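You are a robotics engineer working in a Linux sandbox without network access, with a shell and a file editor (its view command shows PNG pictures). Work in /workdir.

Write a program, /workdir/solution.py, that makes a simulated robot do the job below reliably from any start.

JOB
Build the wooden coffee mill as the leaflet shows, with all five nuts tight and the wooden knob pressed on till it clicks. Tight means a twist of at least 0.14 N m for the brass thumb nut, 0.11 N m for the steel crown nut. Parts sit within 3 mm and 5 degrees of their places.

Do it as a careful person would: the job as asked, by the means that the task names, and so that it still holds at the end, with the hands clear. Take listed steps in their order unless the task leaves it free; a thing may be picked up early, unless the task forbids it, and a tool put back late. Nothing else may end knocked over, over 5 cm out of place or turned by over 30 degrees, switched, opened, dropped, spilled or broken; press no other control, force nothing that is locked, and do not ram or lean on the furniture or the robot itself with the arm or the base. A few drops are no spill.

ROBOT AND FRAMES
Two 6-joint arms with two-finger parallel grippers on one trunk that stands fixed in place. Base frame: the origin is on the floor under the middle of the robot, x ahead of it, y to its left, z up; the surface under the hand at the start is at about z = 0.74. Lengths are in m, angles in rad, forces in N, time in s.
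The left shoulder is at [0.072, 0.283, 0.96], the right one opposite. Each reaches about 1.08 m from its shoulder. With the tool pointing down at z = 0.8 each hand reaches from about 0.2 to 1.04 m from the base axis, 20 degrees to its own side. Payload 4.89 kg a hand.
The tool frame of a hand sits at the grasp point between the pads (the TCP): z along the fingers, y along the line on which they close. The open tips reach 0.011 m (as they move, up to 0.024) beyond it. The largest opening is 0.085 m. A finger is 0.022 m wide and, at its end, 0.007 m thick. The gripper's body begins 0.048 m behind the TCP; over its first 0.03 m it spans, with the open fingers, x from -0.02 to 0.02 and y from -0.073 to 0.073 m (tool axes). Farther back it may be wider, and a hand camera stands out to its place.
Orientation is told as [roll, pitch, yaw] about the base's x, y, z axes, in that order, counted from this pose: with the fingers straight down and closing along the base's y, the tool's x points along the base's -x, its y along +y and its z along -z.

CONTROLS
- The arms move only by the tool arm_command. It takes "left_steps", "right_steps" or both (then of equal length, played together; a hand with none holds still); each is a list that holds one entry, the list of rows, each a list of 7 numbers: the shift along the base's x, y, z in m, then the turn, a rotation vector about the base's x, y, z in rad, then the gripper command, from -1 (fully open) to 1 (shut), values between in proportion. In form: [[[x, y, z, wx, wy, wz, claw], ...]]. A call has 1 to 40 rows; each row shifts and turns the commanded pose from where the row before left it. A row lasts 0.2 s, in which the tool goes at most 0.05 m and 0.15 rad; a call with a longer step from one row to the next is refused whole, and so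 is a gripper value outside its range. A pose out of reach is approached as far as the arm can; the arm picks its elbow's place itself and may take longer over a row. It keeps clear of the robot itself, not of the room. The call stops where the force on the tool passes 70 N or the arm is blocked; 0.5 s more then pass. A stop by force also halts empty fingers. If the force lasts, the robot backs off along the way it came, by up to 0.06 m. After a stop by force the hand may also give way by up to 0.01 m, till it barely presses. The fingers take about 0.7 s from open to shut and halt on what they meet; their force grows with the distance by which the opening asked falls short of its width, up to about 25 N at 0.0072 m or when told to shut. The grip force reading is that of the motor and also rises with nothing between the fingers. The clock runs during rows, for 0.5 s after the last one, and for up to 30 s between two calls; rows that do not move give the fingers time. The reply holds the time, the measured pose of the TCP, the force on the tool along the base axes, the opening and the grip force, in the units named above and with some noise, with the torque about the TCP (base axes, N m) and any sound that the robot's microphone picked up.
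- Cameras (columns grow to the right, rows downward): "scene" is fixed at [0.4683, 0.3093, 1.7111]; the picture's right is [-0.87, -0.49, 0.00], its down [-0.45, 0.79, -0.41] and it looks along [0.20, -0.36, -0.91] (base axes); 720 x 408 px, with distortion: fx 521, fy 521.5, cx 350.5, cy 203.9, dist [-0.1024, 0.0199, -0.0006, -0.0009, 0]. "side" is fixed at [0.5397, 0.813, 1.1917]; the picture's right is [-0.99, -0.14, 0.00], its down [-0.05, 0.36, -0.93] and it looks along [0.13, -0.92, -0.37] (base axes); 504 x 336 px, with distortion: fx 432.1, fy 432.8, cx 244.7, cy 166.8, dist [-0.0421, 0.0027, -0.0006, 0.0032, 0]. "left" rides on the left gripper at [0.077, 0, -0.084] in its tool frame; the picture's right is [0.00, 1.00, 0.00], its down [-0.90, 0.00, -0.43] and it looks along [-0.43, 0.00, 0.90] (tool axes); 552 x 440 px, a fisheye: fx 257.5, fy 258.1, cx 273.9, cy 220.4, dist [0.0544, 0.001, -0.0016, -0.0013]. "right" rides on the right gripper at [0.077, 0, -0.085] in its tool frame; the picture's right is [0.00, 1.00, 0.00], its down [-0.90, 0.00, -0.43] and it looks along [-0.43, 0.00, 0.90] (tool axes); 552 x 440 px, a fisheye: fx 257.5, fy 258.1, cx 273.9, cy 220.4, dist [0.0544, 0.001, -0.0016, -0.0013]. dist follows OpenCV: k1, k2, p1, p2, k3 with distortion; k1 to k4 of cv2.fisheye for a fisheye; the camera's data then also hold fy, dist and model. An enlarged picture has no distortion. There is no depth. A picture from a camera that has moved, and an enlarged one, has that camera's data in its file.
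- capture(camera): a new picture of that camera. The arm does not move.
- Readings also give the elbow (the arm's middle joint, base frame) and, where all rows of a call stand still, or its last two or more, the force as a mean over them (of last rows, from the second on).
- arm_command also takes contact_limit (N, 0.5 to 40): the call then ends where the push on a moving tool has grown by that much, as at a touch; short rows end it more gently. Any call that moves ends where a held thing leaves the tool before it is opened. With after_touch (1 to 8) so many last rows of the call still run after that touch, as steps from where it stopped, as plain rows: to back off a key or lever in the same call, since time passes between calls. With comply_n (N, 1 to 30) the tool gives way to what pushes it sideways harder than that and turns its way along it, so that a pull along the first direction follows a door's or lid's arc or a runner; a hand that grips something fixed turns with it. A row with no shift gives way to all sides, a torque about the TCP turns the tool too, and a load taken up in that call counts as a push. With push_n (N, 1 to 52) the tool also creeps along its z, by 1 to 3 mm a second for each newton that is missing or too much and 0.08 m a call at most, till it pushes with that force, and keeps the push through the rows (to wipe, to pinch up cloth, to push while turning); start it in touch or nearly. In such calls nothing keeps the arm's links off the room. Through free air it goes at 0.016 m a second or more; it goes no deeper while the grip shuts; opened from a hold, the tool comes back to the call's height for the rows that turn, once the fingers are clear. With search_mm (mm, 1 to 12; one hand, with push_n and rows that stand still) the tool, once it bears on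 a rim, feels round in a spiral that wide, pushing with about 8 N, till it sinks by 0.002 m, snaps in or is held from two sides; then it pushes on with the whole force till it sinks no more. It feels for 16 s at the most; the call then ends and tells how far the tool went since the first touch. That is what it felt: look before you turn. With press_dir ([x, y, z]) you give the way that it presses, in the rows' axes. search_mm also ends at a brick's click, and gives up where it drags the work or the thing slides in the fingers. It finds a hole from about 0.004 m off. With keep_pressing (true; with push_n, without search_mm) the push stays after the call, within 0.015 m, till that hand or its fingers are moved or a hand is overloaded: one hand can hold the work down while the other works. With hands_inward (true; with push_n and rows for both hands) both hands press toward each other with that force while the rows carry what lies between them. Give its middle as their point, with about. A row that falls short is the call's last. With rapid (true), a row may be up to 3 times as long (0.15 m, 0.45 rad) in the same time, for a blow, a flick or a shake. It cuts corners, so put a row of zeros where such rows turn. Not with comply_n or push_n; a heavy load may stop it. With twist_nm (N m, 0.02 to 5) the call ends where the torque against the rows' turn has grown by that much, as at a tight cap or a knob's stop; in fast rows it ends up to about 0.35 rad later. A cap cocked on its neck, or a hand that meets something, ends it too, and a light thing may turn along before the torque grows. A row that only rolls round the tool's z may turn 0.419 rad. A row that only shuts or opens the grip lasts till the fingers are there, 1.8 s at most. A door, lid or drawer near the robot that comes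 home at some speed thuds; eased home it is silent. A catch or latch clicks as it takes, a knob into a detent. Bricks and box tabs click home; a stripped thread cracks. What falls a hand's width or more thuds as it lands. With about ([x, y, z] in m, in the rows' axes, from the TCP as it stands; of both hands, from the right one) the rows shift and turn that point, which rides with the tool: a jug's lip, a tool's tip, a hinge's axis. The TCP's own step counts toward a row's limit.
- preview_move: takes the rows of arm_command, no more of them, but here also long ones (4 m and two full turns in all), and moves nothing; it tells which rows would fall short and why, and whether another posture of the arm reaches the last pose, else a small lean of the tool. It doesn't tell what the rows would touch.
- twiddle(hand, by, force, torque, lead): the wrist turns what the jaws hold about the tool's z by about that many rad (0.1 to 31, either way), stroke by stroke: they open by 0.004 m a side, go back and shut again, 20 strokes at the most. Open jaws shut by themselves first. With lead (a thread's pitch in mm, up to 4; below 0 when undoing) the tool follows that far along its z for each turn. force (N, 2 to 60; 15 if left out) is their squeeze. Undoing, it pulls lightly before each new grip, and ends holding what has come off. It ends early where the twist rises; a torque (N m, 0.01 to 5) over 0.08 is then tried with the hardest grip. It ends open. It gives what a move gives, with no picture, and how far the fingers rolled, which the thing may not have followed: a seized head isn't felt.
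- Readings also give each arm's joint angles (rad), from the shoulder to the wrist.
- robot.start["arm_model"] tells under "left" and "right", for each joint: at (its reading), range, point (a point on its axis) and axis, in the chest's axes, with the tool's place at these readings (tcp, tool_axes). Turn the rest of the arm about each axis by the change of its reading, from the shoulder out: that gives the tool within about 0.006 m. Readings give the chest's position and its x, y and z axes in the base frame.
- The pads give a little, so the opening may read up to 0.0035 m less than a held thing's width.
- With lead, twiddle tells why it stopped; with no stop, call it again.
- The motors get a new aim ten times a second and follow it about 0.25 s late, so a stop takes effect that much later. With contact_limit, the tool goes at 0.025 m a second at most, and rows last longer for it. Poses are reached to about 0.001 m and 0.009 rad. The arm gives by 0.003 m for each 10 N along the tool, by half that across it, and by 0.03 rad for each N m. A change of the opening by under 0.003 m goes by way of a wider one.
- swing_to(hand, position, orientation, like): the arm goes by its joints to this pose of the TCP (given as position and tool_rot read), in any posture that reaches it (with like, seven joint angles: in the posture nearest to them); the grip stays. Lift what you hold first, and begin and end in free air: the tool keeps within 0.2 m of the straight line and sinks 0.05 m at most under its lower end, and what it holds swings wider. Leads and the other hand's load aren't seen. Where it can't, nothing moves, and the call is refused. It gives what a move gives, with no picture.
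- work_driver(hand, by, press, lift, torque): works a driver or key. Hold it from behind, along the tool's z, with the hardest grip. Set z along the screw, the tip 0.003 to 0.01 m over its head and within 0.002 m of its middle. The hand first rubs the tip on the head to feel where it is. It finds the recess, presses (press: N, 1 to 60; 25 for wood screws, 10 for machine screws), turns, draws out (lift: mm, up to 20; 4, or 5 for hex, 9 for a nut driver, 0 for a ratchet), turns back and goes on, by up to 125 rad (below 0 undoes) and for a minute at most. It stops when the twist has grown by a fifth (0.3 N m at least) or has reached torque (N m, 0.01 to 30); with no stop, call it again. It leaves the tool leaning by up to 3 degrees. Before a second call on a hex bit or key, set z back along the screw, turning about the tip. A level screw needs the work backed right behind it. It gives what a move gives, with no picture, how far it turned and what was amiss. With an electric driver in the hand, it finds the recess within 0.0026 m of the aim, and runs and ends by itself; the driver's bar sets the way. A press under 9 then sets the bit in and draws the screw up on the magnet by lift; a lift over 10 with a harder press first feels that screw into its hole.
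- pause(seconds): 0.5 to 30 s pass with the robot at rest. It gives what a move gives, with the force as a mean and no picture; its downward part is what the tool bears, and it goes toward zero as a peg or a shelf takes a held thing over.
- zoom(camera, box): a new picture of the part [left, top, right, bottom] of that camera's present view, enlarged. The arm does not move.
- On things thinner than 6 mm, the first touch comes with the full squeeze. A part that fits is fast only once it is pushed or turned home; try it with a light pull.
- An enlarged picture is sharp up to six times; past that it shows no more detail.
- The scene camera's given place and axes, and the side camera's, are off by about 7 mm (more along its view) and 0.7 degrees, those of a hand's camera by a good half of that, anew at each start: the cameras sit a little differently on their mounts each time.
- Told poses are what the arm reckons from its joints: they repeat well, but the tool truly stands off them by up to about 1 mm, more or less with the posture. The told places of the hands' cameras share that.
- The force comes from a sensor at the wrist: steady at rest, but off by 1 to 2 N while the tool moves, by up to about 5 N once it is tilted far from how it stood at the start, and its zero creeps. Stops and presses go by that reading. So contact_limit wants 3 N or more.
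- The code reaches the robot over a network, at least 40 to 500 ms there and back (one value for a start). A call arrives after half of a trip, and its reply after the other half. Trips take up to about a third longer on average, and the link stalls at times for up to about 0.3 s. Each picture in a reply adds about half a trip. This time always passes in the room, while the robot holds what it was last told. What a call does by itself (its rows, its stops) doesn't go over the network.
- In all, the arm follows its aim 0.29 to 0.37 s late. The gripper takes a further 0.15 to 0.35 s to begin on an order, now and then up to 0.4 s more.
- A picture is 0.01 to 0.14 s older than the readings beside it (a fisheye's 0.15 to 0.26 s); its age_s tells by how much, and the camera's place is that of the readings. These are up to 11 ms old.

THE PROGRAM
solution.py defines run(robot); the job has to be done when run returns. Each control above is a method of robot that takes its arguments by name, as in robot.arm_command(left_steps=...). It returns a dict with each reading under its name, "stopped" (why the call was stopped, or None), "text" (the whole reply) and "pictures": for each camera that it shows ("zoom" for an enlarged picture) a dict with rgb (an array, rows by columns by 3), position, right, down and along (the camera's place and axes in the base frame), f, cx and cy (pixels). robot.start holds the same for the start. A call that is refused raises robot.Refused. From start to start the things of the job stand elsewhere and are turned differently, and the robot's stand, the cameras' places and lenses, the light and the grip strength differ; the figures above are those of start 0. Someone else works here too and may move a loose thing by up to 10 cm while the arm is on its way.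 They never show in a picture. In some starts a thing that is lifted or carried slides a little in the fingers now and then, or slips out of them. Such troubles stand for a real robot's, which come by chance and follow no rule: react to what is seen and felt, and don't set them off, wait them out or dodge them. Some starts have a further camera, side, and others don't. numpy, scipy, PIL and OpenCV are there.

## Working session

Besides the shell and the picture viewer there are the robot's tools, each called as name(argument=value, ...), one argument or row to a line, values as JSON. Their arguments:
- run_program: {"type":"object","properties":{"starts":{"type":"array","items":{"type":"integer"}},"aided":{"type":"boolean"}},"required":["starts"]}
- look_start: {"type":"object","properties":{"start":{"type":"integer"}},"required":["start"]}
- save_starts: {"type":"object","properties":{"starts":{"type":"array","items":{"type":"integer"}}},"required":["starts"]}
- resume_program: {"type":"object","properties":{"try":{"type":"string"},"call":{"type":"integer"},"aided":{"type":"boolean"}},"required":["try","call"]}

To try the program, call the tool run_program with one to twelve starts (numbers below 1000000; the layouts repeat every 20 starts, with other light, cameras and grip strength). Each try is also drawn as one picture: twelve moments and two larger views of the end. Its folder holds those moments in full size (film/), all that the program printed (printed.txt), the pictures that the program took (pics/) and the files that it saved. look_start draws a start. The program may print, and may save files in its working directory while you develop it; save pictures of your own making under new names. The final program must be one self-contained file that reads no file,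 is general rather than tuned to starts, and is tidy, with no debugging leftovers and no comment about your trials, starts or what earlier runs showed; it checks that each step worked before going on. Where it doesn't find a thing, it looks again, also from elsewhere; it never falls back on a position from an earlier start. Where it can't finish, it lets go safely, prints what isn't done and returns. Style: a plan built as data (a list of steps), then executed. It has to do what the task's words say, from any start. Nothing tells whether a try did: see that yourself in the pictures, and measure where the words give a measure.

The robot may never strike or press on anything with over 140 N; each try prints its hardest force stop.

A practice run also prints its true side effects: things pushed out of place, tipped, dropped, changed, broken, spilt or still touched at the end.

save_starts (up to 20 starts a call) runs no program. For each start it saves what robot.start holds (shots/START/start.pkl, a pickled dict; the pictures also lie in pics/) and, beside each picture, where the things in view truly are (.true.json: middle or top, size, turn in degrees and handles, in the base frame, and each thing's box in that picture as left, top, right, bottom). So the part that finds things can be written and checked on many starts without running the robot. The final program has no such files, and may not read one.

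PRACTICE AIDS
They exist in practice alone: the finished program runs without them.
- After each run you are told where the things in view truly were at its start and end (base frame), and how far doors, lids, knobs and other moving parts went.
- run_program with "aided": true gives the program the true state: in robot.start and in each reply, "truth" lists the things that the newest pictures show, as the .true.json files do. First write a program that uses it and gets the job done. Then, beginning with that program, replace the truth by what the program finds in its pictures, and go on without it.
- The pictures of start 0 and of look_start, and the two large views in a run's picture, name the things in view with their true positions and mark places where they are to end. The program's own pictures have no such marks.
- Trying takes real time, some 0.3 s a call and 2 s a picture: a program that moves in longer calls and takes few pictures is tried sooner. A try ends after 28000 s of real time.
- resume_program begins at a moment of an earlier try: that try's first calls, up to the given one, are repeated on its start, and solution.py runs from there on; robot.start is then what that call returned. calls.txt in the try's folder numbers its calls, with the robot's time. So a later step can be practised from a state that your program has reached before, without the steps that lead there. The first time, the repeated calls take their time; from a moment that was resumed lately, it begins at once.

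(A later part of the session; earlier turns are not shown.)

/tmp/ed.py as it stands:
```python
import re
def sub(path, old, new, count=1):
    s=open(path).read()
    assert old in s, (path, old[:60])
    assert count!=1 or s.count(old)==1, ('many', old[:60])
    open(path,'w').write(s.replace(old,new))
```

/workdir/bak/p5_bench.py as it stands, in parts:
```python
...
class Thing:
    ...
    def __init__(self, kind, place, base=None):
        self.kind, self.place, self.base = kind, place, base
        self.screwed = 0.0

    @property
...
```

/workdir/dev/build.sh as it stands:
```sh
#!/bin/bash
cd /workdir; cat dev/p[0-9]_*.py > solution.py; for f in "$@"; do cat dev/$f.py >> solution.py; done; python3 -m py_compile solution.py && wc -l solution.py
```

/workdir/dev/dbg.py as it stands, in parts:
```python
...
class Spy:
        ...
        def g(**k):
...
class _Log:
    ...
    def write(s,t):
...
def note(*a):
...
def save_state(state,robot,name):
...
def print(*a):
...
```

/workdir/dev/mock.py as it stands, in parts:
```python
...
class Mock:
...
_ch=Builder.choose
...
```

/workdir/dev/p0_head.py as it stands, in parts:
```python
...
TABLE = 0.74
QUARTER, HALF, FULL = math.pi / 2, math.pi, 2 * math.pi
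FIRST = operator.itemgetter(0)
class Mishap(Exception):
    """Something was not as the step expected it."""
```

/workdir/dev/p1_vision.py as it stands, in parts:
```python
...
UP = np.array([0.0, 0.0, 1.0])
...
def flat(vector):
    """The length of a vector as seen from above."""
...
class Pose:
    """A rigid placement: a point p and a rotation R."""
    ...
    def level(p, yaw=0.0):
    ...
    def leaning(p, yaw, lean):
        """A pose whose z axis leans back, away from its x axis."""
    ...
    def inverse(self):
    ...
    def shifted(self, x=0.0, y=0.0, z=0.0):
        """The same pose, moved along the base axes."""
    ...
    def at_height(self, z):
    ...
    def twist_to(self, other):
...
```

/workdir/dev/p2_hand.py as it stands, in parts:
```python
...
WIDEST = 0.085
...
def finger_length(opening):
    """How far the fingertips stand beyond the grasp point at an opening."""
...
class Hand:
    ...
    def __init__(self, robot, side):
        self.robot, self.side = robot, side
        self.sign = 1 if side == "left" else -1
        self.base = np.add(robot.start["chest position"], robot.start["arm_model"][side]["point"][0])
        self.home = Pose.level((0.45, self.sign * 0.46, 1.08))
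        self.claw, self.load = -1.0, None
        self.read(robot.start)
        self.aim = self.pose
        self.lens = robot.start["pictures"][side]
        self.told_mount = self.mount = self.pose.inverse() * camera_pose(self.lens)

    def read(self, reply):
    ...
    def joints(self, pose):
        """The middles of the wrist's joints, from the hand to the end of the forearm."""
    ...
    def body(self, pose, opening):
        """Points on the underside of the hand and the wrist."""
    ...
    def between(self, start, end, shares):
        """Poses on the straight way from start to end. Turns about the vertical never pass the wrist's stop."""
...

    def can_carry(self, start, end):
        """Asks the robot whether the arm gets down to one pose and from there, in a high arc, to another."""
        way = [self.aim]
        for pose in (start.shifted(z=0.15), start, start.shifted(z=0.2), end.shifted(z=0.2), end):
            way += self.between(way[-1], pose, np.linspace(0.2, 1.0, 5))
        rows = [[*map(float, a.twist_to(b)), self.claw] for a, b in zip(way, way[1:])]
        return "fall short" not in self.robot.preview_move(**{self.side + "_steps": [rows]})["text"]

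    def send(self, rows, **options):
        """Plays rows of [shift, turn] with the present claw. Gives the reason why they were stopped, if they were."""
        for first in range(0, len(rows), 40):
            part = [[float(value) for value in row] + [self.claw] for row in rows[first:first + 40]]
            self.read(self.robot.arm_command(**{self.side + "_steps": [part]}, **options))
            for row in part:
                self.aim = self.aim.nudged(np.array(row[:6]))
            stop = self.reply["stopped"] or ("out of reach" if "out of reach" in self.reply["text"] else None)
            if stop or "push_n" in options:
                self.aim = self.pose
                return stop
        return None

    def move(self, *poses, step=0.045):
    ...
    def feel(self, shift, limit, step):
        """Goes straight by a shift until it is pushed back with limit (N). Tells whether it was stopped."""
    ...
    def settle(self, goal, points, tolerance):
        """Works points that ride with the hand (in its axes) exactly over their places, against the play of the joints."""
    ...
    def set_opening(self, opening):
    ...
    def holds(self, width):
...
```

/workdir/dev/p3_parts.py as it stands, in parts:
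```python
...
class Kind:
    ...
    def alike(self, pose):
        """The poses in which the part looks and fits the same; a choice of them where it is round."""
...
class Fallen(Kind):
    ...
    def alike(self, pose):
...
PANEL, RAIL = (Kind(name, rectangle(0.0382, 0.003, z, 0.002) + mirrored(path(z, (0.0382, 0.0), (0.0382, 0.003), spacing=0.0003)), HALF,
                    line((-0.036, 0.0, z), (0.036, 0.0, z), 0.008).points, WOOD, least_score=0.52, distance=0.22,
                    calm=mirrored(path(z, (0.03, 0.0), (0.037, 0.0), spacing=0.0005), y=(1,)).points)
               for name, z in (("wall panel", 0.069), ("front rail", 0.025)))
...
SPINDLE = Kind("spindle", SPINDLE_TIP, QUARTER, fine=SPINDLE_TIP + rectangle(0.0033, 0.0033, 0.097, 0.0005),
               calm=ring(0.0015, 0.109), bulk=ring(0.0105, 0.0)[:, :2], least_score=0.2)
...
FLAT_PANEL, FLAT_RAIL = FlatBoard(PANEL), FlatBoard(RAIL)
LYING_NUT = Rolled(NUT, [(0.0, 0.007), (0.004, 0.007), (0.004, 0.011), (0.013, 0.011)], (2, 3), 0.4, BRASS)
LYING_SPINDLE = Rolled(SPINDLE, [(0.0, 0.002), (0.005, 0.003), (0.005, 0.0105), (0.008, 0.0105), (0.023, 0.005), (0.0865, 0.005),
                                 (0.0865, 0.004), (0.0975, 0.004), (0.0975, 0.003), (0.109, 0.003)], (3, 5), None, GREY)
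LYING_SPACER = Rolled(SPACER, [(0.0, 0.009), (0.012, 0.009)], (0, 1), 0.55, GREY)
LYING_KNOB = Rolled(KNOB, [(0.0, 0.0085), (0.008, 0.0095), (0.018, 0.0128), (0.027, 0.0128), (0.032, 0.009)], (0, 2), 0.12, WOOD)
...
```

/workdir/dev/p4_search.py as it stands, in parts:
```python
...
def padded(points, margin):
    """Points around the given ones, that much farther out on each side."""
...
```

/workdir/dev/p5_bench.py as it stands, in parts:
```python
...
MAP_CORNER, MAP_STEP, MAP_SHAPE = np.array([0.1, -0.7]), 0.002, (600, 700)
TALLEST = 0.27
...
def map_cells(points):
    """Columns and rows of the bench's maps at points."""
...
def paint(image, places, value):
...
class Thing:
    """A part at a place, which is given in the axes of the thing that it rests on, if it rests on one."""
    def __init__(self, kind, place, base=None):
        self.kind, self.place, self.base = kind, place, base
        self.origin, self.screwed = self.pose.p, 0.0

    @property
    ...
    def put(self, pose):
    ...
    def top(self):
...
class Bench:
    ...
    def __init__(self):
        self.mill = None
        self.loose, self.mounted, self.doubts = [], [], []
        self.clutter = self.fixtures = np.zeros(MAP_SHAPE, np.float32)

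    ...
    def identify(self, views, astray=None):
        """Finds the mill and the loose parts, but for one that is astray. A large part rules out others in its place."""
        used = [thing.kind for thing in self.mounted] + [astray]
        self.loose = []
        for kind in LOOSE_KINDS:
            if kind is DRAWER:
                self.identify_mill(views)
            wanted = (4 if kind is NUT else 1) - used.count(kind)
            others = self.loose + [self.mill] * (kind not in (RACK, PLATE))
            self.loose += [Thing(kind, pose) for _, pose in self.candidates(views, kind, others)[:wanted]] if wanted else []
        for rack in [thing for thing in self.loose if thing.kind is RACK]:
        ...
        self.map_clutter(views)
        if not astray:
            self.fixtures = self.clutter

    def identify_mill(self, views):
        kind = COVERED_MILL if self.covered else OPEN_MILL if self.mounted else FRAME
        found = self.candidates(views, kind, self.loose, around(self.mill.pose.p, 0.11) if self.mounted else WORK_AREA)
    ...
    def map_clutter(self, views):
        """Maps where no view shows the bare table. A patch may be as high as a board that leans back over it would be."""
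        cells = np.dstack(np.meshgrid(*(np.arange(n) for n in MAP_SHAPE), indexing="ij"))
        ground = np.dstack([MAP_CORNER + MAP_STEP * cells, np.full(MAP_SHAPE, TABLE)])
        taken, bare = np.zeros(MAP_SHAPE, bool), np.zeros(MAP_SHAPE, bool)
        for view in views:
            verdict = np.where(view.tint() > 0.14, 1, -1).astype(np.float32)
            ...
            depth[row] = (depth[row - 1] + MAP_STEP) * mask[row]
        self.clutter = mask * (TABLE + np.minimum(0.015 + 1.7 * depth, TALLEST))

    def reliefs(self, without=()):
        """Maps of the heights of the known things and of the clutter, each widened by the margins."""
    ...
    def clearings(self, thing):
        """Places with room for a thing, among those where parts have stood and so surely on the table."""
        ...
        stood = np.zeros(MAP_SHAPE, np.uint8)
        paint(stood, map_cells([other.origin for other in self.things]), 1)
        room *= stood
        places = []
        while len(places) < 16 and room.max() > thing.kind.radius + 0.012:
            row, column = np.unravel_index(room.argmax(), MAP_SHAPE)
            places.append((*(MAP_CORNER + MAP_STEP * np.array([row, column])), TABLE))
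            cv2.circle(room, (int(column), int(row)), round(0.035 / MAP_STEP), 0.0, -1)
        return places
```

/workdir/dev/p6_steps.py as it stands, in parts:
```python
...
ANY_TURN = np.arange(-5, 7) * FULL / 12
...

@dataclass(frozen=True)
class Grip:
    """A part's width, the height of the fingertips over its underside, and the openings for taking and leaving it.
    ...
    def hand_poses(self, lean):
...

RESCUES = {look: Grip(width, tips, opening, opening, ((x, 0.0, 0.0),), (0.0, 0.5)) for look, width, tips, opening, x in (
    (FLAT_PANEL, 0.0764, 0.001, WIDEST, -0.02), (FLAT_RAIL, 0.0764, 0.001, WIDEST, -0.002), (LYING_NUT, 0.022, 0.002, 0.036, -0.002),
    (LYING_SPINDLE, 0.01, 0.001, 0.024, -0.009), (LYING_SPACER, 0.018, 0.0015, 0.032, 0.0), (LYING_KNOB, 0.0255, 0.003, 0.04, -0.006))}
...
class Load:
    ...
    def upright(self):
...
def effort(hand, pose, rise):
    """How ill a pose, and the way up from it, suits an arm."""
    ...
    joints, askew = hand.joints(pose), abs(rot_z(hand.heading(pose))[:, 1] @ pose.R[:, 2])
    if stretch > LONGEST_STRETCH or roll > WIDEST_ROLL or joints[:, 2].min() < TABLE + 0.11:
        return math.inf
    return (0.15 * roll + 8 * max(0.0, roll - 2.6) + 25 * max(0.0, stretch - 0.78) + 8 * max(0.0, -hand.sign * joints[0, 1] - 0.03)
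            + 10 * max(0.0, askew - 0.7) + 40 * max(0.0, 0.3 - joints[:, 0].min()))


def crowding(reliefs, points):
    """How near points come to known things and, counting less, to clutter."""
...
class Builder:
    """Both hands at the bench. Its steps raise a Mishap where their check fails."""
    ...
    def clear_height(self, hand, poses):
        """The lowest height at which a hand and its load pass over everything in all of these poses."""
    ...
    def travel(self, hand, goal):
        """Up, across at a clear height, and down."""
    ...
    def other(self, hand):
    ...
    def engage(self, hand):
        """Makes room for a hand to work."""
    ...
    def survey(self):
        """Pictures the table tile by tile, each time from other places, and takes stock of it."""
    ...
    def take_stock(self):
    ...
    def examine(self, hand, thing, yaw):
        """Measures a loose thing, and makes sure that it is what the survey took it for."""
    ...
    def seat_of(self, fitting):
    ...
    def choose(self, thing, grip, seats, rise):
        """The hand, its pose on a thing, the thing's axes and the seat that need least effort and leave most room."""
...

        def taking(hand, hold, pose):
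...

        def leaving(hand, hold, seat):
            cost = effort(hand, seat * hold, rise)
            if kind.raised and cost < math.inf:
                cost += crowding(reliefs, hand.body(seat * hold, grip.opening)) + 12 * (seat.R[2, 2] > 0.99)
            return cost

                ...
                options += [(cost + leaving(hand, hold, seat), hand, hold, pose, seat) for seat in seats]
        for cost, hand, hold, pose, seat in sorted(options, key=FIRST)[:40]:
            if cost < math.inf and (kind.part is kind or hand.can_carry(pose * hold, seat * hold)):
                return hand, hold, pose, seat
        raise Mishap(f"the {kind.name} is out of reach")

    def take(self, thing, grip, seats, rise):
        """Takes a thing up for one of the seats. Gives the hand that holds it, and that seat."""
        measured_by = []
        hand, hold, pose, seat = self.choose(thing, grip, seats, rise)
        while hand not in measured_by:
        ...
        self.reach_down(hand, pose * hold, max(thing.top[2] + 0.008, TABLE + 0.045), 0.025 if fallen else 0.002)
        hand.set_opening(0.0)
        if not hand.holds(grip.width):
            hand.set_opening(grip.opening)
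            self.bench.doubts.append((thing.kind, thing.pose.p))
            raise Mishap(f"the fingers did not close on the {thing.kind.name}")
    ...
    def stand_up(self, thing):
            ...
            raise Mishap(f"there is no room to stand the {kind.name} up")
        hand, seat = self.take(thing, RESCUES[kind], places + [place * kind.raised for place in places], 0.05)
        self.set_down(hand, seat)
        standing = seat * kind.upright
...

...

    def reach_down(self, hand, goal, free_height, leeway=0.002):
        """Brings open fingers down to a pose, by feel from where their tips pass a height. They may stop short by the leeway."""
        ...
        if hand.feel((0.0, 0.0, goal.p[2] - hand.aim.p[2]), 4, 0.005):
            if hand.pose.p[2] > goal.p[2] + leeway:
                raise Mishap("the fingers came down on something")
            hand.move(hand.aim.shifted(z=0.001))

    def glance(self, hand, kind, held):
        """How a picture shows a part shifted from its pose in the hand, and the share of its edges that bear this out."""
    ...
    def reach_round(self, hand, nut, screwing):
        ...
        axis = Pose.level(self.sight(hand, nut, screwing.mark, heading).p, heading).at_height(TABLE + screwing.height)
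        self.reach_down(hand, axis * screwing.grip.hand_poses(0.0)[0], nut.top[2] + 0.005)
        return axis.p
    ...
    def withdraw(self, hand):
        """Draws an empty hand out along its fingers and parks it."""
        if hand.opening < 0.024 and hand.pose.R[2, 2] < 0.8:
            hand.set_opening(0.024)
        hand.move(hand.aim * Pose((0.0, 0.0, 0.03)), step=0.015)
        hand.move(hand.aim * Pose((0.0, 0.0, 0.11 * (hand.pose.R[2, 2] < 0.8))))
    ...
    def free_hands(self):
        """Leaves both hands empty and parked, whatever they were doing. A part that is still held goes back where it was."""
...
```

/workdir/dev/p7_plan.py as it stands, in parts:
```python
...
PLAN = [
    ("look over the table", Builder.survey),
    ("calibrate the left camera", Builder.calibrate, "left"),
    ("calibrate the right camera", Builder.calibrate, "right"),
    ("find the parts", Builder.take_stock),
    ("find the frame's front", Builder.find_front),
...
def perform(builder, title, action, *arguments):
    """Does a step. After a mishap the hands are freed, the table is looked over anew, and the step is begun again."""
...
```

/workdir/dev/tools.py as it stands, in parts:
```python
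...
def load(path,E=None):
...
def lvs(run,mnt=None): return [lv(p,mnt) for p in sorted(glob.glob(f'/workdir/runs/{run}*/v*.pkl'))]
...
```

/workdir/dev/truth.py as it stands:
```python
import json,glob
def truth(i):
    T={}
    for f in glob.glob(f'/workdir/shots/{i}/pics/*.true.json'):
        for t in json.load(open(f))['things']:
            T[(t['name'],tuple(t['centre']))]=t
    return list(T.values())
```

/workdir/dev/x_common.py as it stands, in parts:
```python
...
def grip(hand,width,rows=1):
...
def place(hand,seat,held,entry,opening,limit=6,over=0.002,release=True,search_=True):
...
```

```bash
cd /workdir; cat > /tmp/e5.py <<'EOF'
exec(open('/tmp/ed.py').read())
P2,P3,P5,P6='dev/p2_hand.py','dev/p3_parts.py','dev/p5_bench.py','dev/p6_steps.py'
a=open(P2).read()
i,j=a.index("    def can_carry("),a.index("    def send(self")
a=a[:i]+'''    def reaches(self, pose):
        """Asks the robot whether the arm gets down to a pose. If it does not, the pose is shunned."""
        way = [self.aim]
        for goal in (self.aim.shifted(z=0.1), pose.shifted(z=0.2), pose):
            way += self.between(way[-1], goal, np.linspace(0.125, 1.0, 8))
        rows = [[*map(float, a.twist_to(b)), self.claw] for a, b in zip(way, way[1:])]
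        if "fall short" in self.robot.preview_move(**{self.side + "_steps": [rows]})["text"]:
            self.shunned.append(pose)
            return False
        return True

'''+a[j:]
a=a.replace("self.claw, self.load = -1.0, None","self.claw, self.load, self.shunned = -1.0, None, []")
open(P2,'w').write(a)
sub(P6,'''    return (0.15 * roll +''','''    failures = sum(flat(pose.p - other.p) < 0.04 and np.trace(pose.R.T @ other.R) > 2.85 for other in hand.shunned)
    return (6 * failures + 0.15 * roll +''')
sub(P6,''' + 25 * max(0.0, stretch - 0.78) + 8 * max(0.0, -hand.sign * joints[0, 1] - 0.03)
            + 10 * max''',''' + 25 * max(0.0, stretch - 0.78)
            + 8 * max(0.0, -hand.sign * joints[0, 1] - 0.03) + 10 * max''')
sub(P6,'''        for cost, hand, hold, pose, seat in sorted(options, key=FIRST)[:40]:
            if cost < math.inf and (kind.part is kind or hand.can_carry(pose * hold, seat * hold)):
                return hand, hold, pose, seat
        raise Mishap(f"the {kind.name} is out of reach")
''','''        cost, *choice = min(options, key=FIRST)
        if cost == math.inf:
            raise Mishap(f"the {kind.name} is out of reach")
        return choice
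''')
a=open(P6).read()
i,j=a.index("        measured_by = []\n"),a.index("        hand.set_opening(0.0)\n        if not hand.holds(grip.width):\n            hand.set_opening(grip.opening)\n            self.bench.doubts")
a=a[:i]+'''        measured_by, fallen = [], thing.kind.part is not thing.kind
        for _ in range(12):
            hand, hold, pose, seat = self.choose(thing, grip, seats, rise)
            self.engage(hand)
            if hand not in measured_by:
                for each in filter(None, (thing.base, thing)):
                    self.examine(hand, each, (pose * hold).yaw)
                measured_by.append(hand)
            elif not fallen or (hand.reaches(pose * hold) and hand.reaches(seat * hold)):
                break
        else:
            raise Mishap(f"the {thing.kind.name} is out of reach")
        thing.put(pose)
        hand.set_opening(grip.opening)
        self.reach_down(hand, pose * hold, max(thing.top[2] + 0.008, TABLE + 0.045), 0.025 if fallen else 0.002)
'''+a[j:]
open(P6,'w').write(a)
sub(P6,'''            if hand.pose.p[2] > goal.p[2] + leeway:
''','''            if hand.pose.p[2] > goal.p[2] + leeway:
                hand.shunned.append(goal)
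''')
sub(P6,'''        """Draws an empty hand out along its fingers and parks it."""
        if hand.opening < 0.024 and hand.pose.R[2, 2] < 0.8:
            hand.set_opening(0.024)
''','''        """Eases a hand open, draws it out along its fingers and parks it."""
        hand.set_opening(hand.opening + 0.008)
''')
EOF
python3 /tmp/e5.py; cat > dev/cfg.py <<'EOF'
def test(b):
    b.astray=b.wanted=None; b.bench.fixtures=b.bench.clutter; t0=_time.time()
    for h in b.hands: h.shunned=[]
    for t in b.bench.things: t.origin=t.pose.p
    for index in (5,6,7,8,9,10,11,13,15,17,19,20,21):
        step=PLAN[index]; part=step[2].kind; TAG[0]=f's{index}'; note('=====',index,step[0],_time.strftime('%H:%M:%S'))
        views=b.views; b.views=[]; save_state((b,index),b.robot,f's{index}'); b.views=views
        if index in (5,6,7,8,9,17,20):
            b.astray=part if index>5 else RAIL
            b.survey()
        if not perform(b,*step): print('FAILED',index); break
CFG=dict(attempts=2,last=5,after=test,state='/workdir/runs/026_start23/state_0327_dropped.pkl')
EOF
dev/build.sh dbg cfg; python3 dev/mock.py 3 | cut -c1-100
cat > dev/t.py <<'EOF'
exec(open('/workdir/dev/mock.py').read().split('for I in map')[0])
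import time
I=3; R=Mock(I); B=Builder(R); CH={}; TITLE='x'; B.survey()
for K,p,yaw in ((FLAT_PANEL,(0.2971,0.1464),-15),(FLAT_PANEL,(0.886,0.1616),170.5),(FLAT_PANEL,(0.598,0.05),-68),(LYING_NUT,(0.468,-0.141),15),(LYING_SPINDLE,(0.784,0.124),70),(LYING_SPINDLE,(0.784,0.124),250)):
    t=Thing(K,Pose.level((*p,TABLE),math.radians(yaw))); B.bench.loose.insert(0,t); t0=time.time()
    if K.raised:
        places=[Pose.level(q,y) for q in B.bench.clearings(t) for y in ANY_TURN]; seats=places+[q*K.raised for q in places]
    else: seats=[s*K.upright.inverse() for s in SPINDLE.alike(B.seat_of(PLAN[20][2]))]
    hand,hold,pose,seat=_ch(B,t,RESCUES[K],seats,0.05)
    print(K.name,hand.side,hold.R[2,2].round(2),effort(hand,pose*hold,0.05),effort(hand,seat*hold,0.05),(seat*hold).p,(seat*hold).R[:,2],round(time.time()-t0,1)); B.bench.loose.remove(t)
EOF
python3 dev/t.py
```

```text
1712 solution.py
3 t=1218 calls=463 pics=144 rrrrrrrrrrrrrrrrrrr [('r', 0.0, 8.1, np.float64(0.9), np.float64(0.1), '
wall panel right 0.88 8.576710285454773 0.11466934018539493 [ 0.5497 -0.3441  0.8013] [0.76   0.4388 0.4794] 0.2Traceback (most recent call last):
  File "/workdir/dev/t.py", line 9, in <module>
    hand,hold,pose,seat=_ch(B,t,RESCUES[K],seats,0.05)
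                        ~~~^^^^^^^^^^^^^^^^^^^^^^^^^^^
  File "<string>", line 1209, in choose
Mishap: the wall panel is out of reach
```

```bash
cd /workdir; cat > /tmp/e6.py <<'EOF'
exec(open('/tmp/ed.py').read())
P6='dev/p6_steps.py'
a=open(P6).read()
i,j=a.index("RESCUES = {"),a.index("@dataclass(frozen=True)\nclass Fitting")
a=a[:i]+'''def rescue_grip(width, tips, x):
    opening = min(width + 0.014, WIDEST)
    return Grip(width, tips, opening, opening, ((x, 0.0, 0.0), (x, 0.0, HALF)), (0.0, 0.5))


RESCUES = {FLAT_PANEL: rescue_grip(0.0764, 0.001, -0.02), FLAT_RAIL: rescue_grip(0.0764, 0.001, -0.002),
           LYING_NUT: rescue_grip(0.022, 0.002, -0.002), LYING_SPINDLE: rescue_grip(0.01, 0.001, -0.009),
           LYING_SPACER: rescue_grip(0.018, 0.0015, 0.0), LYING_KNOB: rescue_grip(0.0255, 0.003, -0.006)}


'''+a[j:]
open(P6,'w').write(a)
sub(P6,'''            if kind.raised and cost < math.inf:
''','''            if kind.part is not kind and cost < math.inf:
''')
sub(P6,"or joints[:, 2].min() < TABLE + 0.11:","or joints[:, 2].min() < TABLE + 0.11 or pose.R[2, 0] > 0.5:")
sub(P6," + 40 * max(0.0, 0.3 - joints[:, 0].min()))","\n            + 40 * max(0.0, 0.3 - joints[:, 0].min()) + 30 * max(0.0, 0.35 - pose.R[2, 2]))")
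EOF
python3 /tmp/e6.py; python3 dev/t.py; python3 -c "
exec(open('dev/tools.py').read()); print(Pose.leaning((0,0,0),0,0.5).R)"
```

```text
wall panel right 0.88 8.576710285454773 0.11466934018539493 [ 0.5497 -0.3441  0.8013] [0.76   0.4388 0.4794] 0.4
wall panel left 1.0 0.013420259433026849 2.3908186365096755 [ 0.702  -0.218   0.7552] [0. 0. 1.] 0.2
wall panel right 1.0 0.5178497636479611 0.003019012715353231 [ 0.732  -0.3     0.7552] [0. 0. 1.] 0.2
thumb nut right 0.88 1.6001775175328978 0.027900889652287666 [ 0.4142 -0.258   0.7652] [0.6216 0.     0.7833] 0.6
spindle right 0.88 0.13704007795528356 0.31083917613656903 [ 0.5918 -0.083   0.8897] [ 0.9089 -0.      0.4169] 0.0
spindle left 0.88 0.29231709514406096 1.5657722286629405 [ 0.5482 -0.083   0.8897] [-0.9089  0.      0.4169] 0.0
[[ 0.8776  0.     -0.4794]
 [ 0.      1.      0.    ]
 [ 0.4794  0.      0.8776]]
```

```bash
cd /workdir; cat > /tmp/e7.py <<'EOF'
exec(open('/tmp/ed.py').read())
P6='dev/p6_steps.py'
sub(P6,"grip.opening)) + 12 * (seat.R[2, 2] > 0.99)\n","grip.opening)) + 12 * (seat.R[2, 2] > 0.99) + 2 * flat(seat.p - thing.pose.p)\n")
sub(P6,"        hand, seat = self.take(thing, RESCUES[kind], places + [place * kind.raised for place in places], 0.05)\n",
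"""        seats = [place * kind.raised for place in places] + [place for place in places if abs(place.yaw) < 1.1]
        hand, seat = self.take(thing, RESCUES[kind], seats, 0.05)
""")
EOF
python3 /tmp/e7.py; dev/build.sh dbg cfg
```

```text
1719 solution.py
```

resume_program(
  try="026_start23",
  call=327,
)

```text
start 23: the program ran to its end; ended at 1231 s after 186 calls; force stops 0; side effects: none; picture: runs/030_start23/film.png
truly, at the start (base frame, m): mill frame middle [0.57, -0.083, 0.794], turned -90.0 degrees; grounds drawer middle [0.512, 0.101, 0.761], turned 71.0 degrees; mill wall panel middle [0.676, 0.12, 0.781], turned -105.0 degrees; mill wall panel middle [0.711, 0.11, 0.781], turned -105.0 degrees; mill wall panel middle [0.745, 0.101, 0.781], turned -105.0 degrees; mill front rail middle [0.641, 0.129, 0.759], turned -105.0 degrees; mill top plate middle [0.707, -0.085, 0.745], turned -92.0 degrees; steel ring burr middle [0.617, -0.264, 0.752], turned -75.0 degrees; burr spindle middle [0.724, 0.036, 0.806], turned -105.0 degrees; copper bean hopper middle [0.646, -0.398, 0.76], turned 7.0 degrees; steel spacer middle [0.722, -0.387, 0.746], turned -29.0 degrees; notched grind wheel middle [0.382, -0.183, 0.744], turned 55.0 degrees; black lock ring middle [0.433, -0.321, 0.744], turned -39.0 degrees; mill crank arm middle [0.535, -0.235, 0.753], turned -103.0 degrees; brass thumb nut middle [0.383, 0.005, 0.746], turned 69.0 degrees; brass thumb nut middle [0.484, -0.42, 0.746], turned 69.0 degrees
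truly, at the end (base frame, m): mill frame middle [0.57, -0.083, 0.794], turned -90.0 degrees; grounds drawer middle [0.555, -0.083, 0.775], turned -90.0 degrees; mill wall panel middle [0.48, 0.044, 0.743], turned -90.0 degrees; mill wall panel middle [0.599, 0.05, 0.752], turned -159.0 degrees; mill wall panel middle [0.886, 0.162, 0.743], turned -100.0 degrees; mill front rail middle [0.571, 0.166, 0.753], turned -107.0 degrees; mill top plate middle [0.732, -0.096, 0.745], turned -86.0 degrees; steel ring burr middle [0.613, -0.248, 0.752], turned -72.0 degrees; burr spindle middle [0.784, 0.124, 0.747], turned 160.0 degrees; copper bean hopper middle [0.405, -0.256, 0.76], turned 6.0 degrees; steel spacer middle [0.784, -0.258, 0.746], turned -64.0 degrees; notched grind wheel middle [0.346, -0.113, 0.744], turned 62.0 degrees; black lock ring middle [0.358, -0.084, 0.744], turned -34.0 degrees; mill crank arm middle [0.539, -0.222, 0.753], turned -175.0 degrees; brass thumb nut middle [0.398, 0.016, 0.746], turned 69.0 degrees; brass thumb nut middle [0.468, -0.141, 0.75], turned 105.0 degrees
put the right wall in: the wall panel cannot be stood up
put the right wall in: the wall panel cannot be stood up
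FAILED 6
drawer:r-0.0
real 448 s, calls 513, sim 1134.8 02:35:35
```

```bash
cd /workdir; cat > dev/notes.sh <<'EOF'
#!/bin/bash
grep -v '^#\|  err' /workdir/runs/$1*/log.txt | grep -v 'cand \(rack\|top\|drawer\|hopper\|ring\|crank\|grind\|thumb nut \|spacer \|lock\|crown\|knob \)' | cut -c1-${2:-180}
EOF
chmod +x dev/notes.sh; dev/notes.sh 030 | awk '/===== 6/,0'
```

```text
   ===== 6 put the right wall in 02:30:00
   cand mill 0.47(0.569,-0.083,0) 0.20(0.565,-0.173,85) 0.17(0.481,-0.031,42)
   cand wall panel 0.39(0.301,0.265,57) 0.38(0.542,0.397,91) 0.37(0.586,0.403,88)
   cand wall panel* 0.69(0.295,0.148,166) 0.63(0.886,0.161,171) 0.59(0.598,0.050,112)
   locate wall panel* v390 score 0.72 at [0.2973 0.1469] yaw 165.1 moved [ 2.3 -1.1] -0.9
   choose wall panel* left lean 0.50 crowd 8.5 rolls 0.36 -0.33 seat [0.297 0.135 0.774] [ 0.44 -0.76  0.48]
   locate wall panel* v392 score 0.71 at [0.2973 0.1468] yaw -14.9 moved [ 0.  -0.2] 0.0
   choose wall panel* left lean 0.50 crowd 8.5 rolls 0.37 -0.33 seat [0.297 0.135 0.774] [ 0.44 -0.76  0.48]
   preview left hand would fall short: row 20, 21, 22, 23, 24 (row 20: the arm would meet the robot's body; short by 0.01 m and 0.0 rad; no clear posture reaches
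   choose wall panel* right lean 0.50 crowd 8.5 rolls -1.45 -0.59 seat [0.309 0.06  0.774] [0.88 0.   0.48]
   locate wall panel* v396 score 0.69 at [0.2974 0.1474] yaw -14.9 moved [0.1 0.6] 0.0
   choose wall panel* right lean 0.50 crowd 8.5 rolls -1.45 -0.59 seat [0.309 0.06  0.774] [0.88 0.   0.48]
   preview right hand would fall short: row 21, 22, 23, 24 (row 21: the arm would meet the other arm; short by 0.004 m and 0.0 rad; no clear posture reaches the 
   choose wall panel* right lean 0.00 crowd 8.5 rolls -1.25 -0.63 seat [0.476 0.036 0.74 ] [0. 0. 1.]
   preview every row is in reach
   preview every row is in reach
   track v404 0.89 [-0.   0.4  1. ]
   choose wall panel* right lean 0.00 crowd 0.0 rolls -0.63 -0.65 seat [0.478 0.05  0.74 ] [0. 0. 1.]
   locate wall panel* v413 score 0.74 at [0.4763 0.0356] yaw 0.0 moved [ 0.3 -0.4] 0.0
   choose wall panel* right lean 0.00 crowd 0.0 rolls -0.63 -0.65 seat [0.478 0.05  0.74 ] [0. 0. 1.]
   preview every row is in reach
   preview every row is in reach
   track v420 0.92 [-0.1  0.4  0.6]
   choose wall panel* right lean 0.00 crowd 0.0 rolls -0.65 -0.65 seat [0.478 0.05  0.74 ] [0. 0. 1.]
   locate wall panel* v429 score 0.73 at [0.4782 0.0492] yaw -0.2 moved [ 0.2 -0.8] -0.2
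   choose wall panel* right lean 0.00 crowd 0.0 rolls -0.65 -0.65 seat [0.478 0.05  0.74 ] [0. 0. 1.]
   preview every row is in reach
   preview every row is in reach
   track v436 0.91 [-0.   0.5  0.5]
   PRINT put the right wall in: the wall panel cannot be stood up
   cand mill 0.46(0.569,-0.084,0) 0.20(0.569,0.009,0) 0.16(0.666,-0.090,83)
   cand wall panel 0.43(0.542,0.381,91) 0.39(0.542,0.238,91) 0.38(0.769,0.238,91)
   cand wall panel* 0.71(0.478,0.050,0) 0.55(0.600,0.053,112) 0.36(0.574,0.238,0)
   locate wall panel* v467 score 0.80 at [0.4781 0.0501] yaw -0.1 moved [ 0.1 -0.4] -0.1
   choose wall panel* right lean 0.00 crowd 0.0 rolls -0.65 -0.64 seat [0.48  0.044 0.74 ] [0. 0. 1.]
   locate wall panel* v470 score 0.77 at [0.4785 0.0506] yaw -0.2 moved [0.5 0.5] -0.0
   choose wall panel* right lean 0.00 crowd 0.0 rolls -0.65 -0.64 seat [0.48  0.044 0.74 ] [0. 0. 1.]
   preview every row is in reach
   preview every row is in reach
   track v476 0.93 [-0.   0.3  0.5]
   choose wall panel* right lean 0.00 crowd 0.0 rolls -0.64 -0.64 seat [0.48  0.044 0.74 ] [0. 0. 1.]
   locate wall panel* v485 score 0.73 at [0.4802 0.0438] yaw -0.0 moved [ 0.2 -0.2] -0.0
   choose wall panel* right lean 0.00 crowd 0.0 rolls -0.64 -0.64 seat [0.48  0.044 0.74 ] [0. 0. 1.]
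   preview every row is in reach
   preview every row is in reach
   track v492 0.92 [-0.   0.1  0.4]
   choose wall panel* right lean 0.00 crowd 0.0 rolls -0.64 -0.64 seat [0.48  0.044 0.74 ] [0. 0. 1.]
   locate wall panel* v500 score 0.73 at [0.4809 0.0442] yaw 0.1 moved [0.9 0.2] 0.1
   choose wall panel* right lean 0.00 crowd 0.0 rolls -0.64 -0.64 seat [0.48  0.044 0.74 ] [0. 0. 1.]
   preview every row is in reach
   preview every row is in reach
   track v506 0.94 [-0.3 -0.3  0.3]
   PRINT put the right wall in: the wall panel cannot be stood up
   PRINT FAILED 6
   PRINT drawer:r-0.0
   PRINT real 448 s, calls 513, sim 1134.8 02:35:35
```

```bash
cd /workdir; cat > dev/off.py <<'EOF'
exec(open('/workdir/dev/tools.py').read())
def load_state(path):
    class U(pickle.Unpickler):
        def persistent_load(s,i): return None if i[0]=='robot' else globals()[i[1]]
    return U(open(path,'rb')).load()[0][0]
def use_survey(b,run,a,c):
    b.views=[([h for h in b.hands if h.side==v.d['side']][0],v) for v in lvs(run) if a<=v.n<=c]; print(len(b.views),'views'); b.take_stock()
def relief_image(b):
    k,c=b.bench.reliefs(); im=np.dstack([np.clip((k[0]-0.72)*2000,0,255),np.zeros(MAP_SHAPE),np.clip((c[0]-0.70)*900,0,255)]).astype(np.uint8)
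    return im[::-1,::-1].copy()
EOF
ls runs/030*/v04[4-6]*; cat > dev/t.py <<'EOF'
exec(open('/workdir/dev/off.py').read())
b=load_state(glob.glob('runs/030*/state_*s6.pkl')[0]); b.astray=PANEL; use_survey(b,'030',445,465)
t=Thing(FLAT_PANEL,Pose.level((0.478,0.05,TABLE),0.0)); b.bench.loose.insert(0,t); b.bench.map_clutter([v for _,v in b.views])
cv2.imwrite('my/m.png',relief_image(b)[:,:,::-1])
rel=b.bench.reliefs((t,)); g=RESCUES[FLAT_PANEL]
for h in b.hands:
    hold=g.hand_poses(0.5)[0]; P=t.pose*hold
    print(h.side,effort(h,P,0.05),crowding(rel,h.body(P,0.085)),h.joints(P))
    print(sorted((round(effort(h,Pose.level(q,y)*t.kind.raised*hold,0.05),1),round(crowding(rel,h.body(Pose.level(q,y)*t.kind.raised*hold,0.085)),1)) for q in b.bench.clearings(t) for y in ANY_TURN)[:20])
print(np.array(b.bench.clearings(t)))
EOF
python3 dev/t.py
```

```text
runs/030_start23/v0447.pkl
runs/030_start23/v0449.pkl
runs/030_start23/v0451.pkl
runs/030_start23/v0454.pkl
runs/030_start23/v0456.pkl
runs/030_start23/v0458.pkl
runs/030_start23/v0460.pkl
runs/030_start23/v0462.pkl
runs/030_start23/v0464.pkl
runs/030_start23/v0467.pkl
9 views
left 1.6340017972558751 8.499999999992012 [[0.3352 0.05   0.9711]
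 [0.2618 0.1044 0.9311]
 [0.3412 0.2115 0.9311]]
[(np.float64(0.1), 25.5), (np.float64(0.2), 8.5), (np.float64(0.4), 23.9), (np.float64(1.1), 17.3), (np.float64(1.2), 8.5), (np.float64(1.4), 17.0), (np.float64(2.1), 8.5), (np.float64(2.5), 17.0), (np.float64(5.4), 0.0), (inf, 8.5), (inf, 8.5), (inf, 8.5)]
right 1.4943450177255442 0.0 [[ 0.3352  0.05    0.9711]
 [ 0.2699 -0.0164  0.9355]
 [ 0.365  -0.1098  0.9355]]
[(np.float64(0.2), 23.9), (np.float64(0.2), 25.5), (np.float64(1.4), 8.5), (np.float64(1.7), 17.3), (np.float64(1.9), 17.0), (np.float64(2.1), 8.5), (np.float64(2.2), 8.5), (np.float64(2.9), 8.5), (np.float64(6.0), 8.5), (inf, 0.0), (inf, 1.1), (inf, 17.0)]
[[0.48  0.044 0.74 ]]
```

View /workdir/my/m.png

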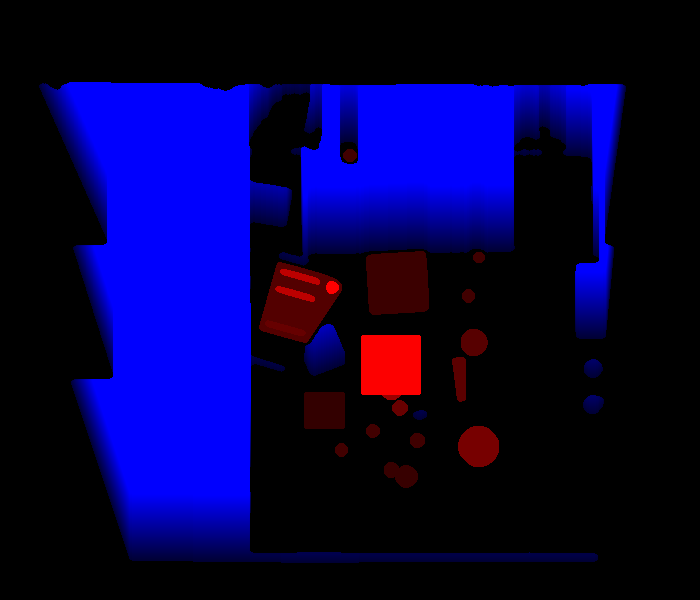

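```bash
cd /workdir; cat > /tmp/e8.py <<'EOF'
exec(open('/tmp/ed.py').read())
P5,P6='dev/p5_bench.py','dev/p6_steps.py'
sub(P5,"        self.origin, self.screwed = self.pose.p, 0.0\n","        self.screwed = 0.0\n")
sub(P5,"        self.loose, self.mounted, self.doubts = [], [], []\n","        self.loose, self.mounted, self.doubts, self.first_places = [], [], [], []\n")
sub(P5,'''            self.fixtures = self.clutter
''','''            self.fixtures = self.clutter
        if not self.mounted and not astray:
            self.first_places = [thing.pose.p for thing in self.things]
''')
sub(P5,'''        """Maps where no view shows the bare table. A patch may be as high as a board that leans back over it would be."""
''','''        """Maps where no view shows the bare table. A patch may be as high as a board that leans back over it would be.

        A band that runs along the whole side of the table is the floor.
        """
''')
sub(P5,'''        self.clutter = mask * (TABLE + np.minimum(0.015 + 1.7 * depth, TALLEST))
''','''        floor = mask[round((0.25 - MAP_CORNER[0]) / MAP_STEP):round((0.8 - MAP_CORNER[0]) / MAP_STEP)].mean(0) > 0.9
        self.clutter = mask * np.where(floor, TABLE - 0.1, TABLE + np.minimum(0.015 + 1.7 * depth, TALLEST)).astype(np.float32)
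''')
sub(P5,'''        paint(stood, map_cells([other.origin for other in self.things]), 1)
        room *= stood
        places = []
        while len(places) < 16 and room.max() > thing.kind.radius + 0.012:
''','''        paint(stood, map_cells(padded(self.first_places, 0.04)), 1)
        room = np.minimum(room, 0.08) * stood
        places = []
        while len(places) < 40 and room.max() > min(thing.kind.radius, 0.04) + 0.015:
''')
sub(P5,"round(0.035 / MAP_STEP), 0.0, -1)","round(0.045 / MAP_STEP), 0.0, -1)")
sub(P6,'''                cost += crowding(reliefs, hand.body(seat * hold, grip.opening)) + 12 * (seat.R[2, 2] > 0.99) + 2 * flat(seat.p - thing.pose.p)
''','''                cost += crowding(reliefs, hand.body(seat * hold, grip.opening)) + 2 * flat(seat.p - thing.pose.p)
                if seat.R[2, 2] > 0.99:
                    cost += 14 + taking(hand, grip.hand_poses(grip.leans[-1])[0], seat)
''')
EOF
python3 /tmp/e8.py; cat > dev/t.py <<'EOF'
exec(open('/workdir/dev/off.py').read())
import time
b=load_state(glob.glob('runs/030*/state_*s6.pkl')[0]); b.astray=PANEL; b.bench.first_places=[p for n,p,y in pickle.load(open('my/stock3.pkl','rb'))[0]]; use_survey(b,'030',445,465)
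for K,p,yaw in ((FLAT_PANEL,(0.478,0.05),0),(FLAT_PANEL,(0.2971,0.1464),-15),(FLAT_PANEL,(0.886,0.1616),170.5),(FLAT_PANEL,(0.598,0.05),-68),(LYING_NUT,(0.468,-0.141),15),(LYING_SPINDLE,(0.784,0.124),70),(LYING_SPINDLE,(0.784,0.124),250)):
    t=Thing(K,Pose.level((*p,TABLE),math.radians(yaw))); b.bench.loose.insert(0,t); b.bench.map_clutter([v for _,v in b.views]); t0=time.time()
    if K.raised:
        places=[Pose.level(q,y) for q in b.bench.clearings(t) for y in ANY_TURN]; seats=[q*K.raised for q in places]+[q for q in places if abs(q.yaw)<1.1]
    else: seats=[s*K.upright.inverse() for s in SPINDLE.alike(b.seat_of(PLAN[20][2]))]
    hand,hold,pose,seat=b.choose(t,RESCUES[K],seats,0.05); rel=b.bench.reliefs((t,))
    print(K.name,len(seats)//17,hand.side,hold.R[2,2].round(2),[(round(effort(hand,q*hold,0.05),1),round(crowding(rel,hand.body(q*hold,RESCUES[K].opening)),1)) for q in (pose,seat)],(seat*hold).p,(seat*hold).R[:,2],round(time.time()-t0,1)); b.bench.loose.remove(t)
EOF
python3 dev/t.py | sed 's/np.float64//g'; grep -n "stock" dev/*.py | head
```

```text
9 views
wall panel 19 right 0.88 [((1.5), 0.0), ((0.1), 0.0)] [ 0.5477 -0.3021  0.8013] [0.76   0.4388 0.4794] 0.5
wall panel 15 right 0.88 [((8.6), 8.5), ((0.1), 0.0)] [ 0.5158 -0.338   0.8013] [0.8776 0.     0.4794] 0.4
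wall panel 15 left 1.0 [((0.0), 8.5), ((3.6), 0.0)] [ 0.52   -0.362   0.7552] [0. 0. 1.] 0.4
wall panel 16 right 0.88 [((1.5), 25.4), ((0.1), 0.0)] [ 0.5477 -0.3021  0.8013] [0.76   0.4388 0.4794] 0.4
thumb nut 40 right 0.88 [((1.6), 1.0), ((0.1), 0.0)] [ 0.3861 -0.1709  0.7652] [0.3108 0.5383 0.7833] 1.1
spindle 0 right 0.88 [((0.1), 25.4), ((0.3), 0.0)] [ 0.5912 -0.0833  0.8897] [ 0.9089 -0.      0.4169] 0.0
spindle 0 left 0.88 [((0.3), 18.7), ((1.6), 0.0)] [ 0.5477 -0.0833  0.8897] [-0.9089  0.      0.4169] 0.0
dev/dbg.py:126:        if step[1] is Builder.take_stock and CFG.get('decoys'): decoys(builder)
dev/mock.py:32:    L,self.clutter=pickle.load(open(f'/workdir/my/stock{I}.pkl','rb'))
dev/off.py:7:    b.views=[([h for h in b.hands if h.side==v.d['side']][0],v) for v in lvs(run) if a<=v.n<=c]; print(len(b.views),'views'); b.take_stock()
dev/p6_steps.py:156:        """Pictures the table tile by tile, each time from other places, and takes stock of it."""
dev/p6_steps.py:166:        self.take_stock()
dev/p6_steps.py:168:    def take_stock(self):
dev/p7_plan.py:25:    ("find the parts", Builder.take_stock),
dev/t.py:3:b=load_state(glob.glob('runs/030*/state_*s6.pkl')[0]); b.astray=PANEL; b.bench.first_places=[p for n,p,y in pickle.load(open('my/stock3.pkl','rb'))[0]]; use_survey(b,'030',445,465)
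```

```bash
cd /workdir; cat > /tmp/e9.py <<'EOF'
exec(open('/tmp/ed.py').read())
P6='dev/p6_steps.py'
a=open(P6).read()
i,j=a.index("    def reach_down(self"),a.index("    def glance(self")
a=a[:i]+'''    def reach_down(self, hand, goal, top, leeway=0.002):
        """Brings open fingers down to a pose, by feel from where anything is near. They may stop short by the leeway."""
        over = goal.at_height(min(top + finger_length(hand.opening) + 0.005, goal.p[2] + 0.045))
        self.travel(hand, over.at_height(max(over.p[2], self.clear_height(hand, [goal])[0] - 0.01)))
        if hand.aim.p[2] < over.p[2] + 0.002 or not hand.feel(UP * (over.p[2] - hand.aim.p[2]), 4, 0.005):
            hand.settle(over, np.zeros((1, 3)), 0.0006)
            if not hand.feel(UP * (goal.p[2] - hand.aim.p[2]), 4, 0.005):
                return
        if hand.pose.p[2] > goal.p[2] + leeway:
            hand.shunned.append(goal)
            raise Mishap("the fingers came down on something")
        hand.move(hand.aim.shifted(z=0.001))

'''+a[j:]
a=a.replace("max(thing.top[2] + 0.008, TABLE + 0.045), 0.025 if","thing.top[2] + 0.008, 0.025 if")
a=a.replace("hand_poses(0.0)[0], nut.top[2] + 0.005)","hand_poses(0.0)[0], nut.top[2] + 0.002)")
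open(P6,'w').write(a)
EOF
git diff --stat 2>/dev/null | tail -1; grep -n "def reach_down" -A12 dev/p6_steps.py; grep -n "reach_down" dev/p6_steps.py; grep '^#' runs/024*/log.txt | awk '/ s6 /' | cut -c1-150 | head -12
```

```text
385:    def reach_down(self, hand, goal, free_height, leeway=0.002):
386-        """Brings open fingers down to a pose, by feel from where their tips pass a height. They may stop short by the leeway."""
387-        rise = max(0.01, free_height - goal.p[2] + finger_length(hand.opening))
388-        self.travel(hand, goal.shifted(z=rise))
389-        hand.settle(goal.shifted(z=min(rise, 0.045)), np.zeros((1, 3)), 0.0006)
390-        if hand.feel((0.0, 0.0, goal.p[2] - hand.aim.p[2]), 4, 0.005):
391-            if hand.pose.p[2] > goal.p[2] + leeway:
392-                hand.shunned.append(goal)
393-                raise Mishap("the fingers came down on something")
394-            hand.move(hand.aim.shifted(z=0.001))
395-
396-    def glance(self, hand, kind, held):
397-        """How a picture shows a part shifted from its pose in the hand, and the share of its edges that bear this out."""
330:        self.reach_down(hand, pose * hold, max(thing.top[2] + 0.008, TABLE + 0.045), 0.025 if fallen else 0.002)
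385:    def reach_down(self, hand, goal, free_height, leeway=0.002):
515:        self.reach_down(hand, axis * screwing.grip.hand_poses(0.0)[0], nut.top[2] + 0.005)
#92 s6 t=244.1 (1.1s) arm_command left  p=[0.5654, -0.0842, 0.8255] r=[0.0, 0.0, -3.138] F=[0.51, 0.24, 0.59] T=[-0.01, 0.06, -0.03] w=0.0195 g=0.1  
#93 s6 t=250.8 (4.2s) arm_command left  p=[0.7627, 0.0949, 0.9261] r=[-0.004, 0.0, -0.276] F=[-0.4, -0.2, 0.7] T=[0.04, -0.06, 0.01] w=0.0195 g=0.1  
#95 s6 t=254.8 (2.3s) arm_command left  p=[0.7456, 0.0994, 0.8676] r=[-0.004, 0.0, -0.276] F=[0.6, 0.4, 1.5] T=[-0.04, 0.09, 0.01] w=0.0195 g=0.1  
#97 s6 t=259.8 (2.8s) arm_command left  p=[0.6747, 0.1186, 0.8474] r=[-0.003, -0.004, 1.302] F=[0.5, -0.2, -0.1] T=[0.04, 0.09, 0.01] w=0.0195 g=0.0  
#98 s6 t=261.6 (1.1s) arm_command left  p=[0.6752, 0.1195, 0.8472] r=[-0.004, -0.004, 1.309] F=[0.1, 0.3, 0.8] T=[-0.03, 0.02, -0.02] w=0.0195 g=0.0  
#99 s6 t=264.1 (1.4s) arm_command left {'contact_limit': 4} p=[0.6748, 0.1194, 0.8211] r=[-0.004, -0.004, 1.309] F=[0.4, 0.1, 0.6] T=[-0.01, 0.08, 0.0
#100 s6 t=265.8 (2.1s) arm_command left  p=[0.6749, 0.1194, 0.8211] r=[-0.004, -0.004, 1.309] F=[0.49, -0.01, 0.48] T=[0.06, 0.08, 0.0] w=0.006 g=26.6
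#102 s6 t=268.5 (3.2s) arm_command left  p=[0.6753, 0.1195, 0.8464] r=[-0.004, -0.004, 1.309] F=[1.0, 0.5, -0.8] T=[-0.07, 0.15, -0.02] w=0.006 g=26.9
#103 s6 t=273.0 (4.5s) arm_command left  p=[0.5962, -0.0847, 0.9403] r=[-0.003, -0.004, 0.0] F=[0.4, 0.9, -0.1] T=[-0.13, 0.09, 0.01] w=0.006 g=26.7  
#106 s6 t=276.7 (3.2s) arm_command left  p=[0.5695, -0.1281, 0.9111] r=[-0.003, -0.004, 0.0] F=[0.5, 0.4, 0.6] T=[-0.03, 0.07, 0.0] w=0.006 g=26.5  
#107 s6 t=278.2 (1.6s) arm_command left  p=[0.5694, -0.1281, 0.9012] r=[-0.003, -0.004, 0.0] F=[-0.1, -0.3, 0.4] T=[0.06, 0.0, 0.02] w=0.006 g=26.8  
#108 s6 t=280.1 (2.7s) arm_command left  p=[0.5703, -0.1278, 0.9008] r=[-0.003, -0.004, 0.007] F=[0.3, 0.0, 1.3] T=[0.03, 0.06, 0.0] w=0.006 g=27.0  
```

```bash
cd /workdir; sed -i 's/over.p\[2\] + 0.002 or/over.p[2] + 0.006 or/; s/"thing.top\[2\] + 0.008, 0.025 if"/"max(thing.top[2] + 0.003, TABLE + 0.04), 0.025 if"/; s/nut.top\[2\] + 0.002)")/nut.top[2])")/' /tmp/e9.py; python3 /tmp/e9.py; grep -n "reach_down" dev/p6_steps.py; cat > dev/cfg.py <<'EOF'
def test(b):
    b.astray=b.wanted=None; b.bench.fixtures=b.bench.clutter; t0=_time.time()
    for h in b.hands: h.shunned=[]
    b.bench.first_places=[p for n,p,y in _pk.load(open('/workdir/my/stock3.pkl','rb'))[0]]
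    for index in (5,6,7,8,9,10,11,13,15,17,19,20,21):
        step=PLAN[index]; part=step[2].kind; TAG[0]=f's{index}'; note('=====',index,step[0],_time.strftime('%H:%M:%S'))
        views=b.views; b.views=[]; save_state((b,index),b.robot,f's{index}'); b.views=views
        if index in (5,6,7,8,9,17,20):
            b.astray=part if index>5 else RAIL
            b.survey()
        if not perform(b,*step):
            print('FAILED',index); b.free_hands()
            if index!=8: break
CFG=dict(attempts=2,last=5,after=test,state='/workdir/runs/026_start23/state_0327_dropped.pkl')
EOF
dev/build.sh dbg cfg; python3 dev/mock.py 3 0 | cut -c1-100
```

```text
330:        self.reach_down(hand, pose * hold, max(thing.top[2] + 0.003, TABLE + 0.04), 0.025 if fallen else 0.002)
385:    def reach_down(self, hand, goal, top, leeway=0.002):
517:        self.reach_down(hand, axis * screwing.grip.hand_poses(0.0)[0], nut.top[2])
1731 solution.py
3 t=1233 calls=474 pics=144 rrrrrrrrrrrrrrrrrrr [('r', 0.0, 8.1, np.float64(0.9), np.float64(0.1), '
0 t=1312 calls=484 pics=144 rlllllrrrrrlrrrrrrr [('l', 0.4, 0.7, np.float64(0.3), np.float64(0.1), '
```

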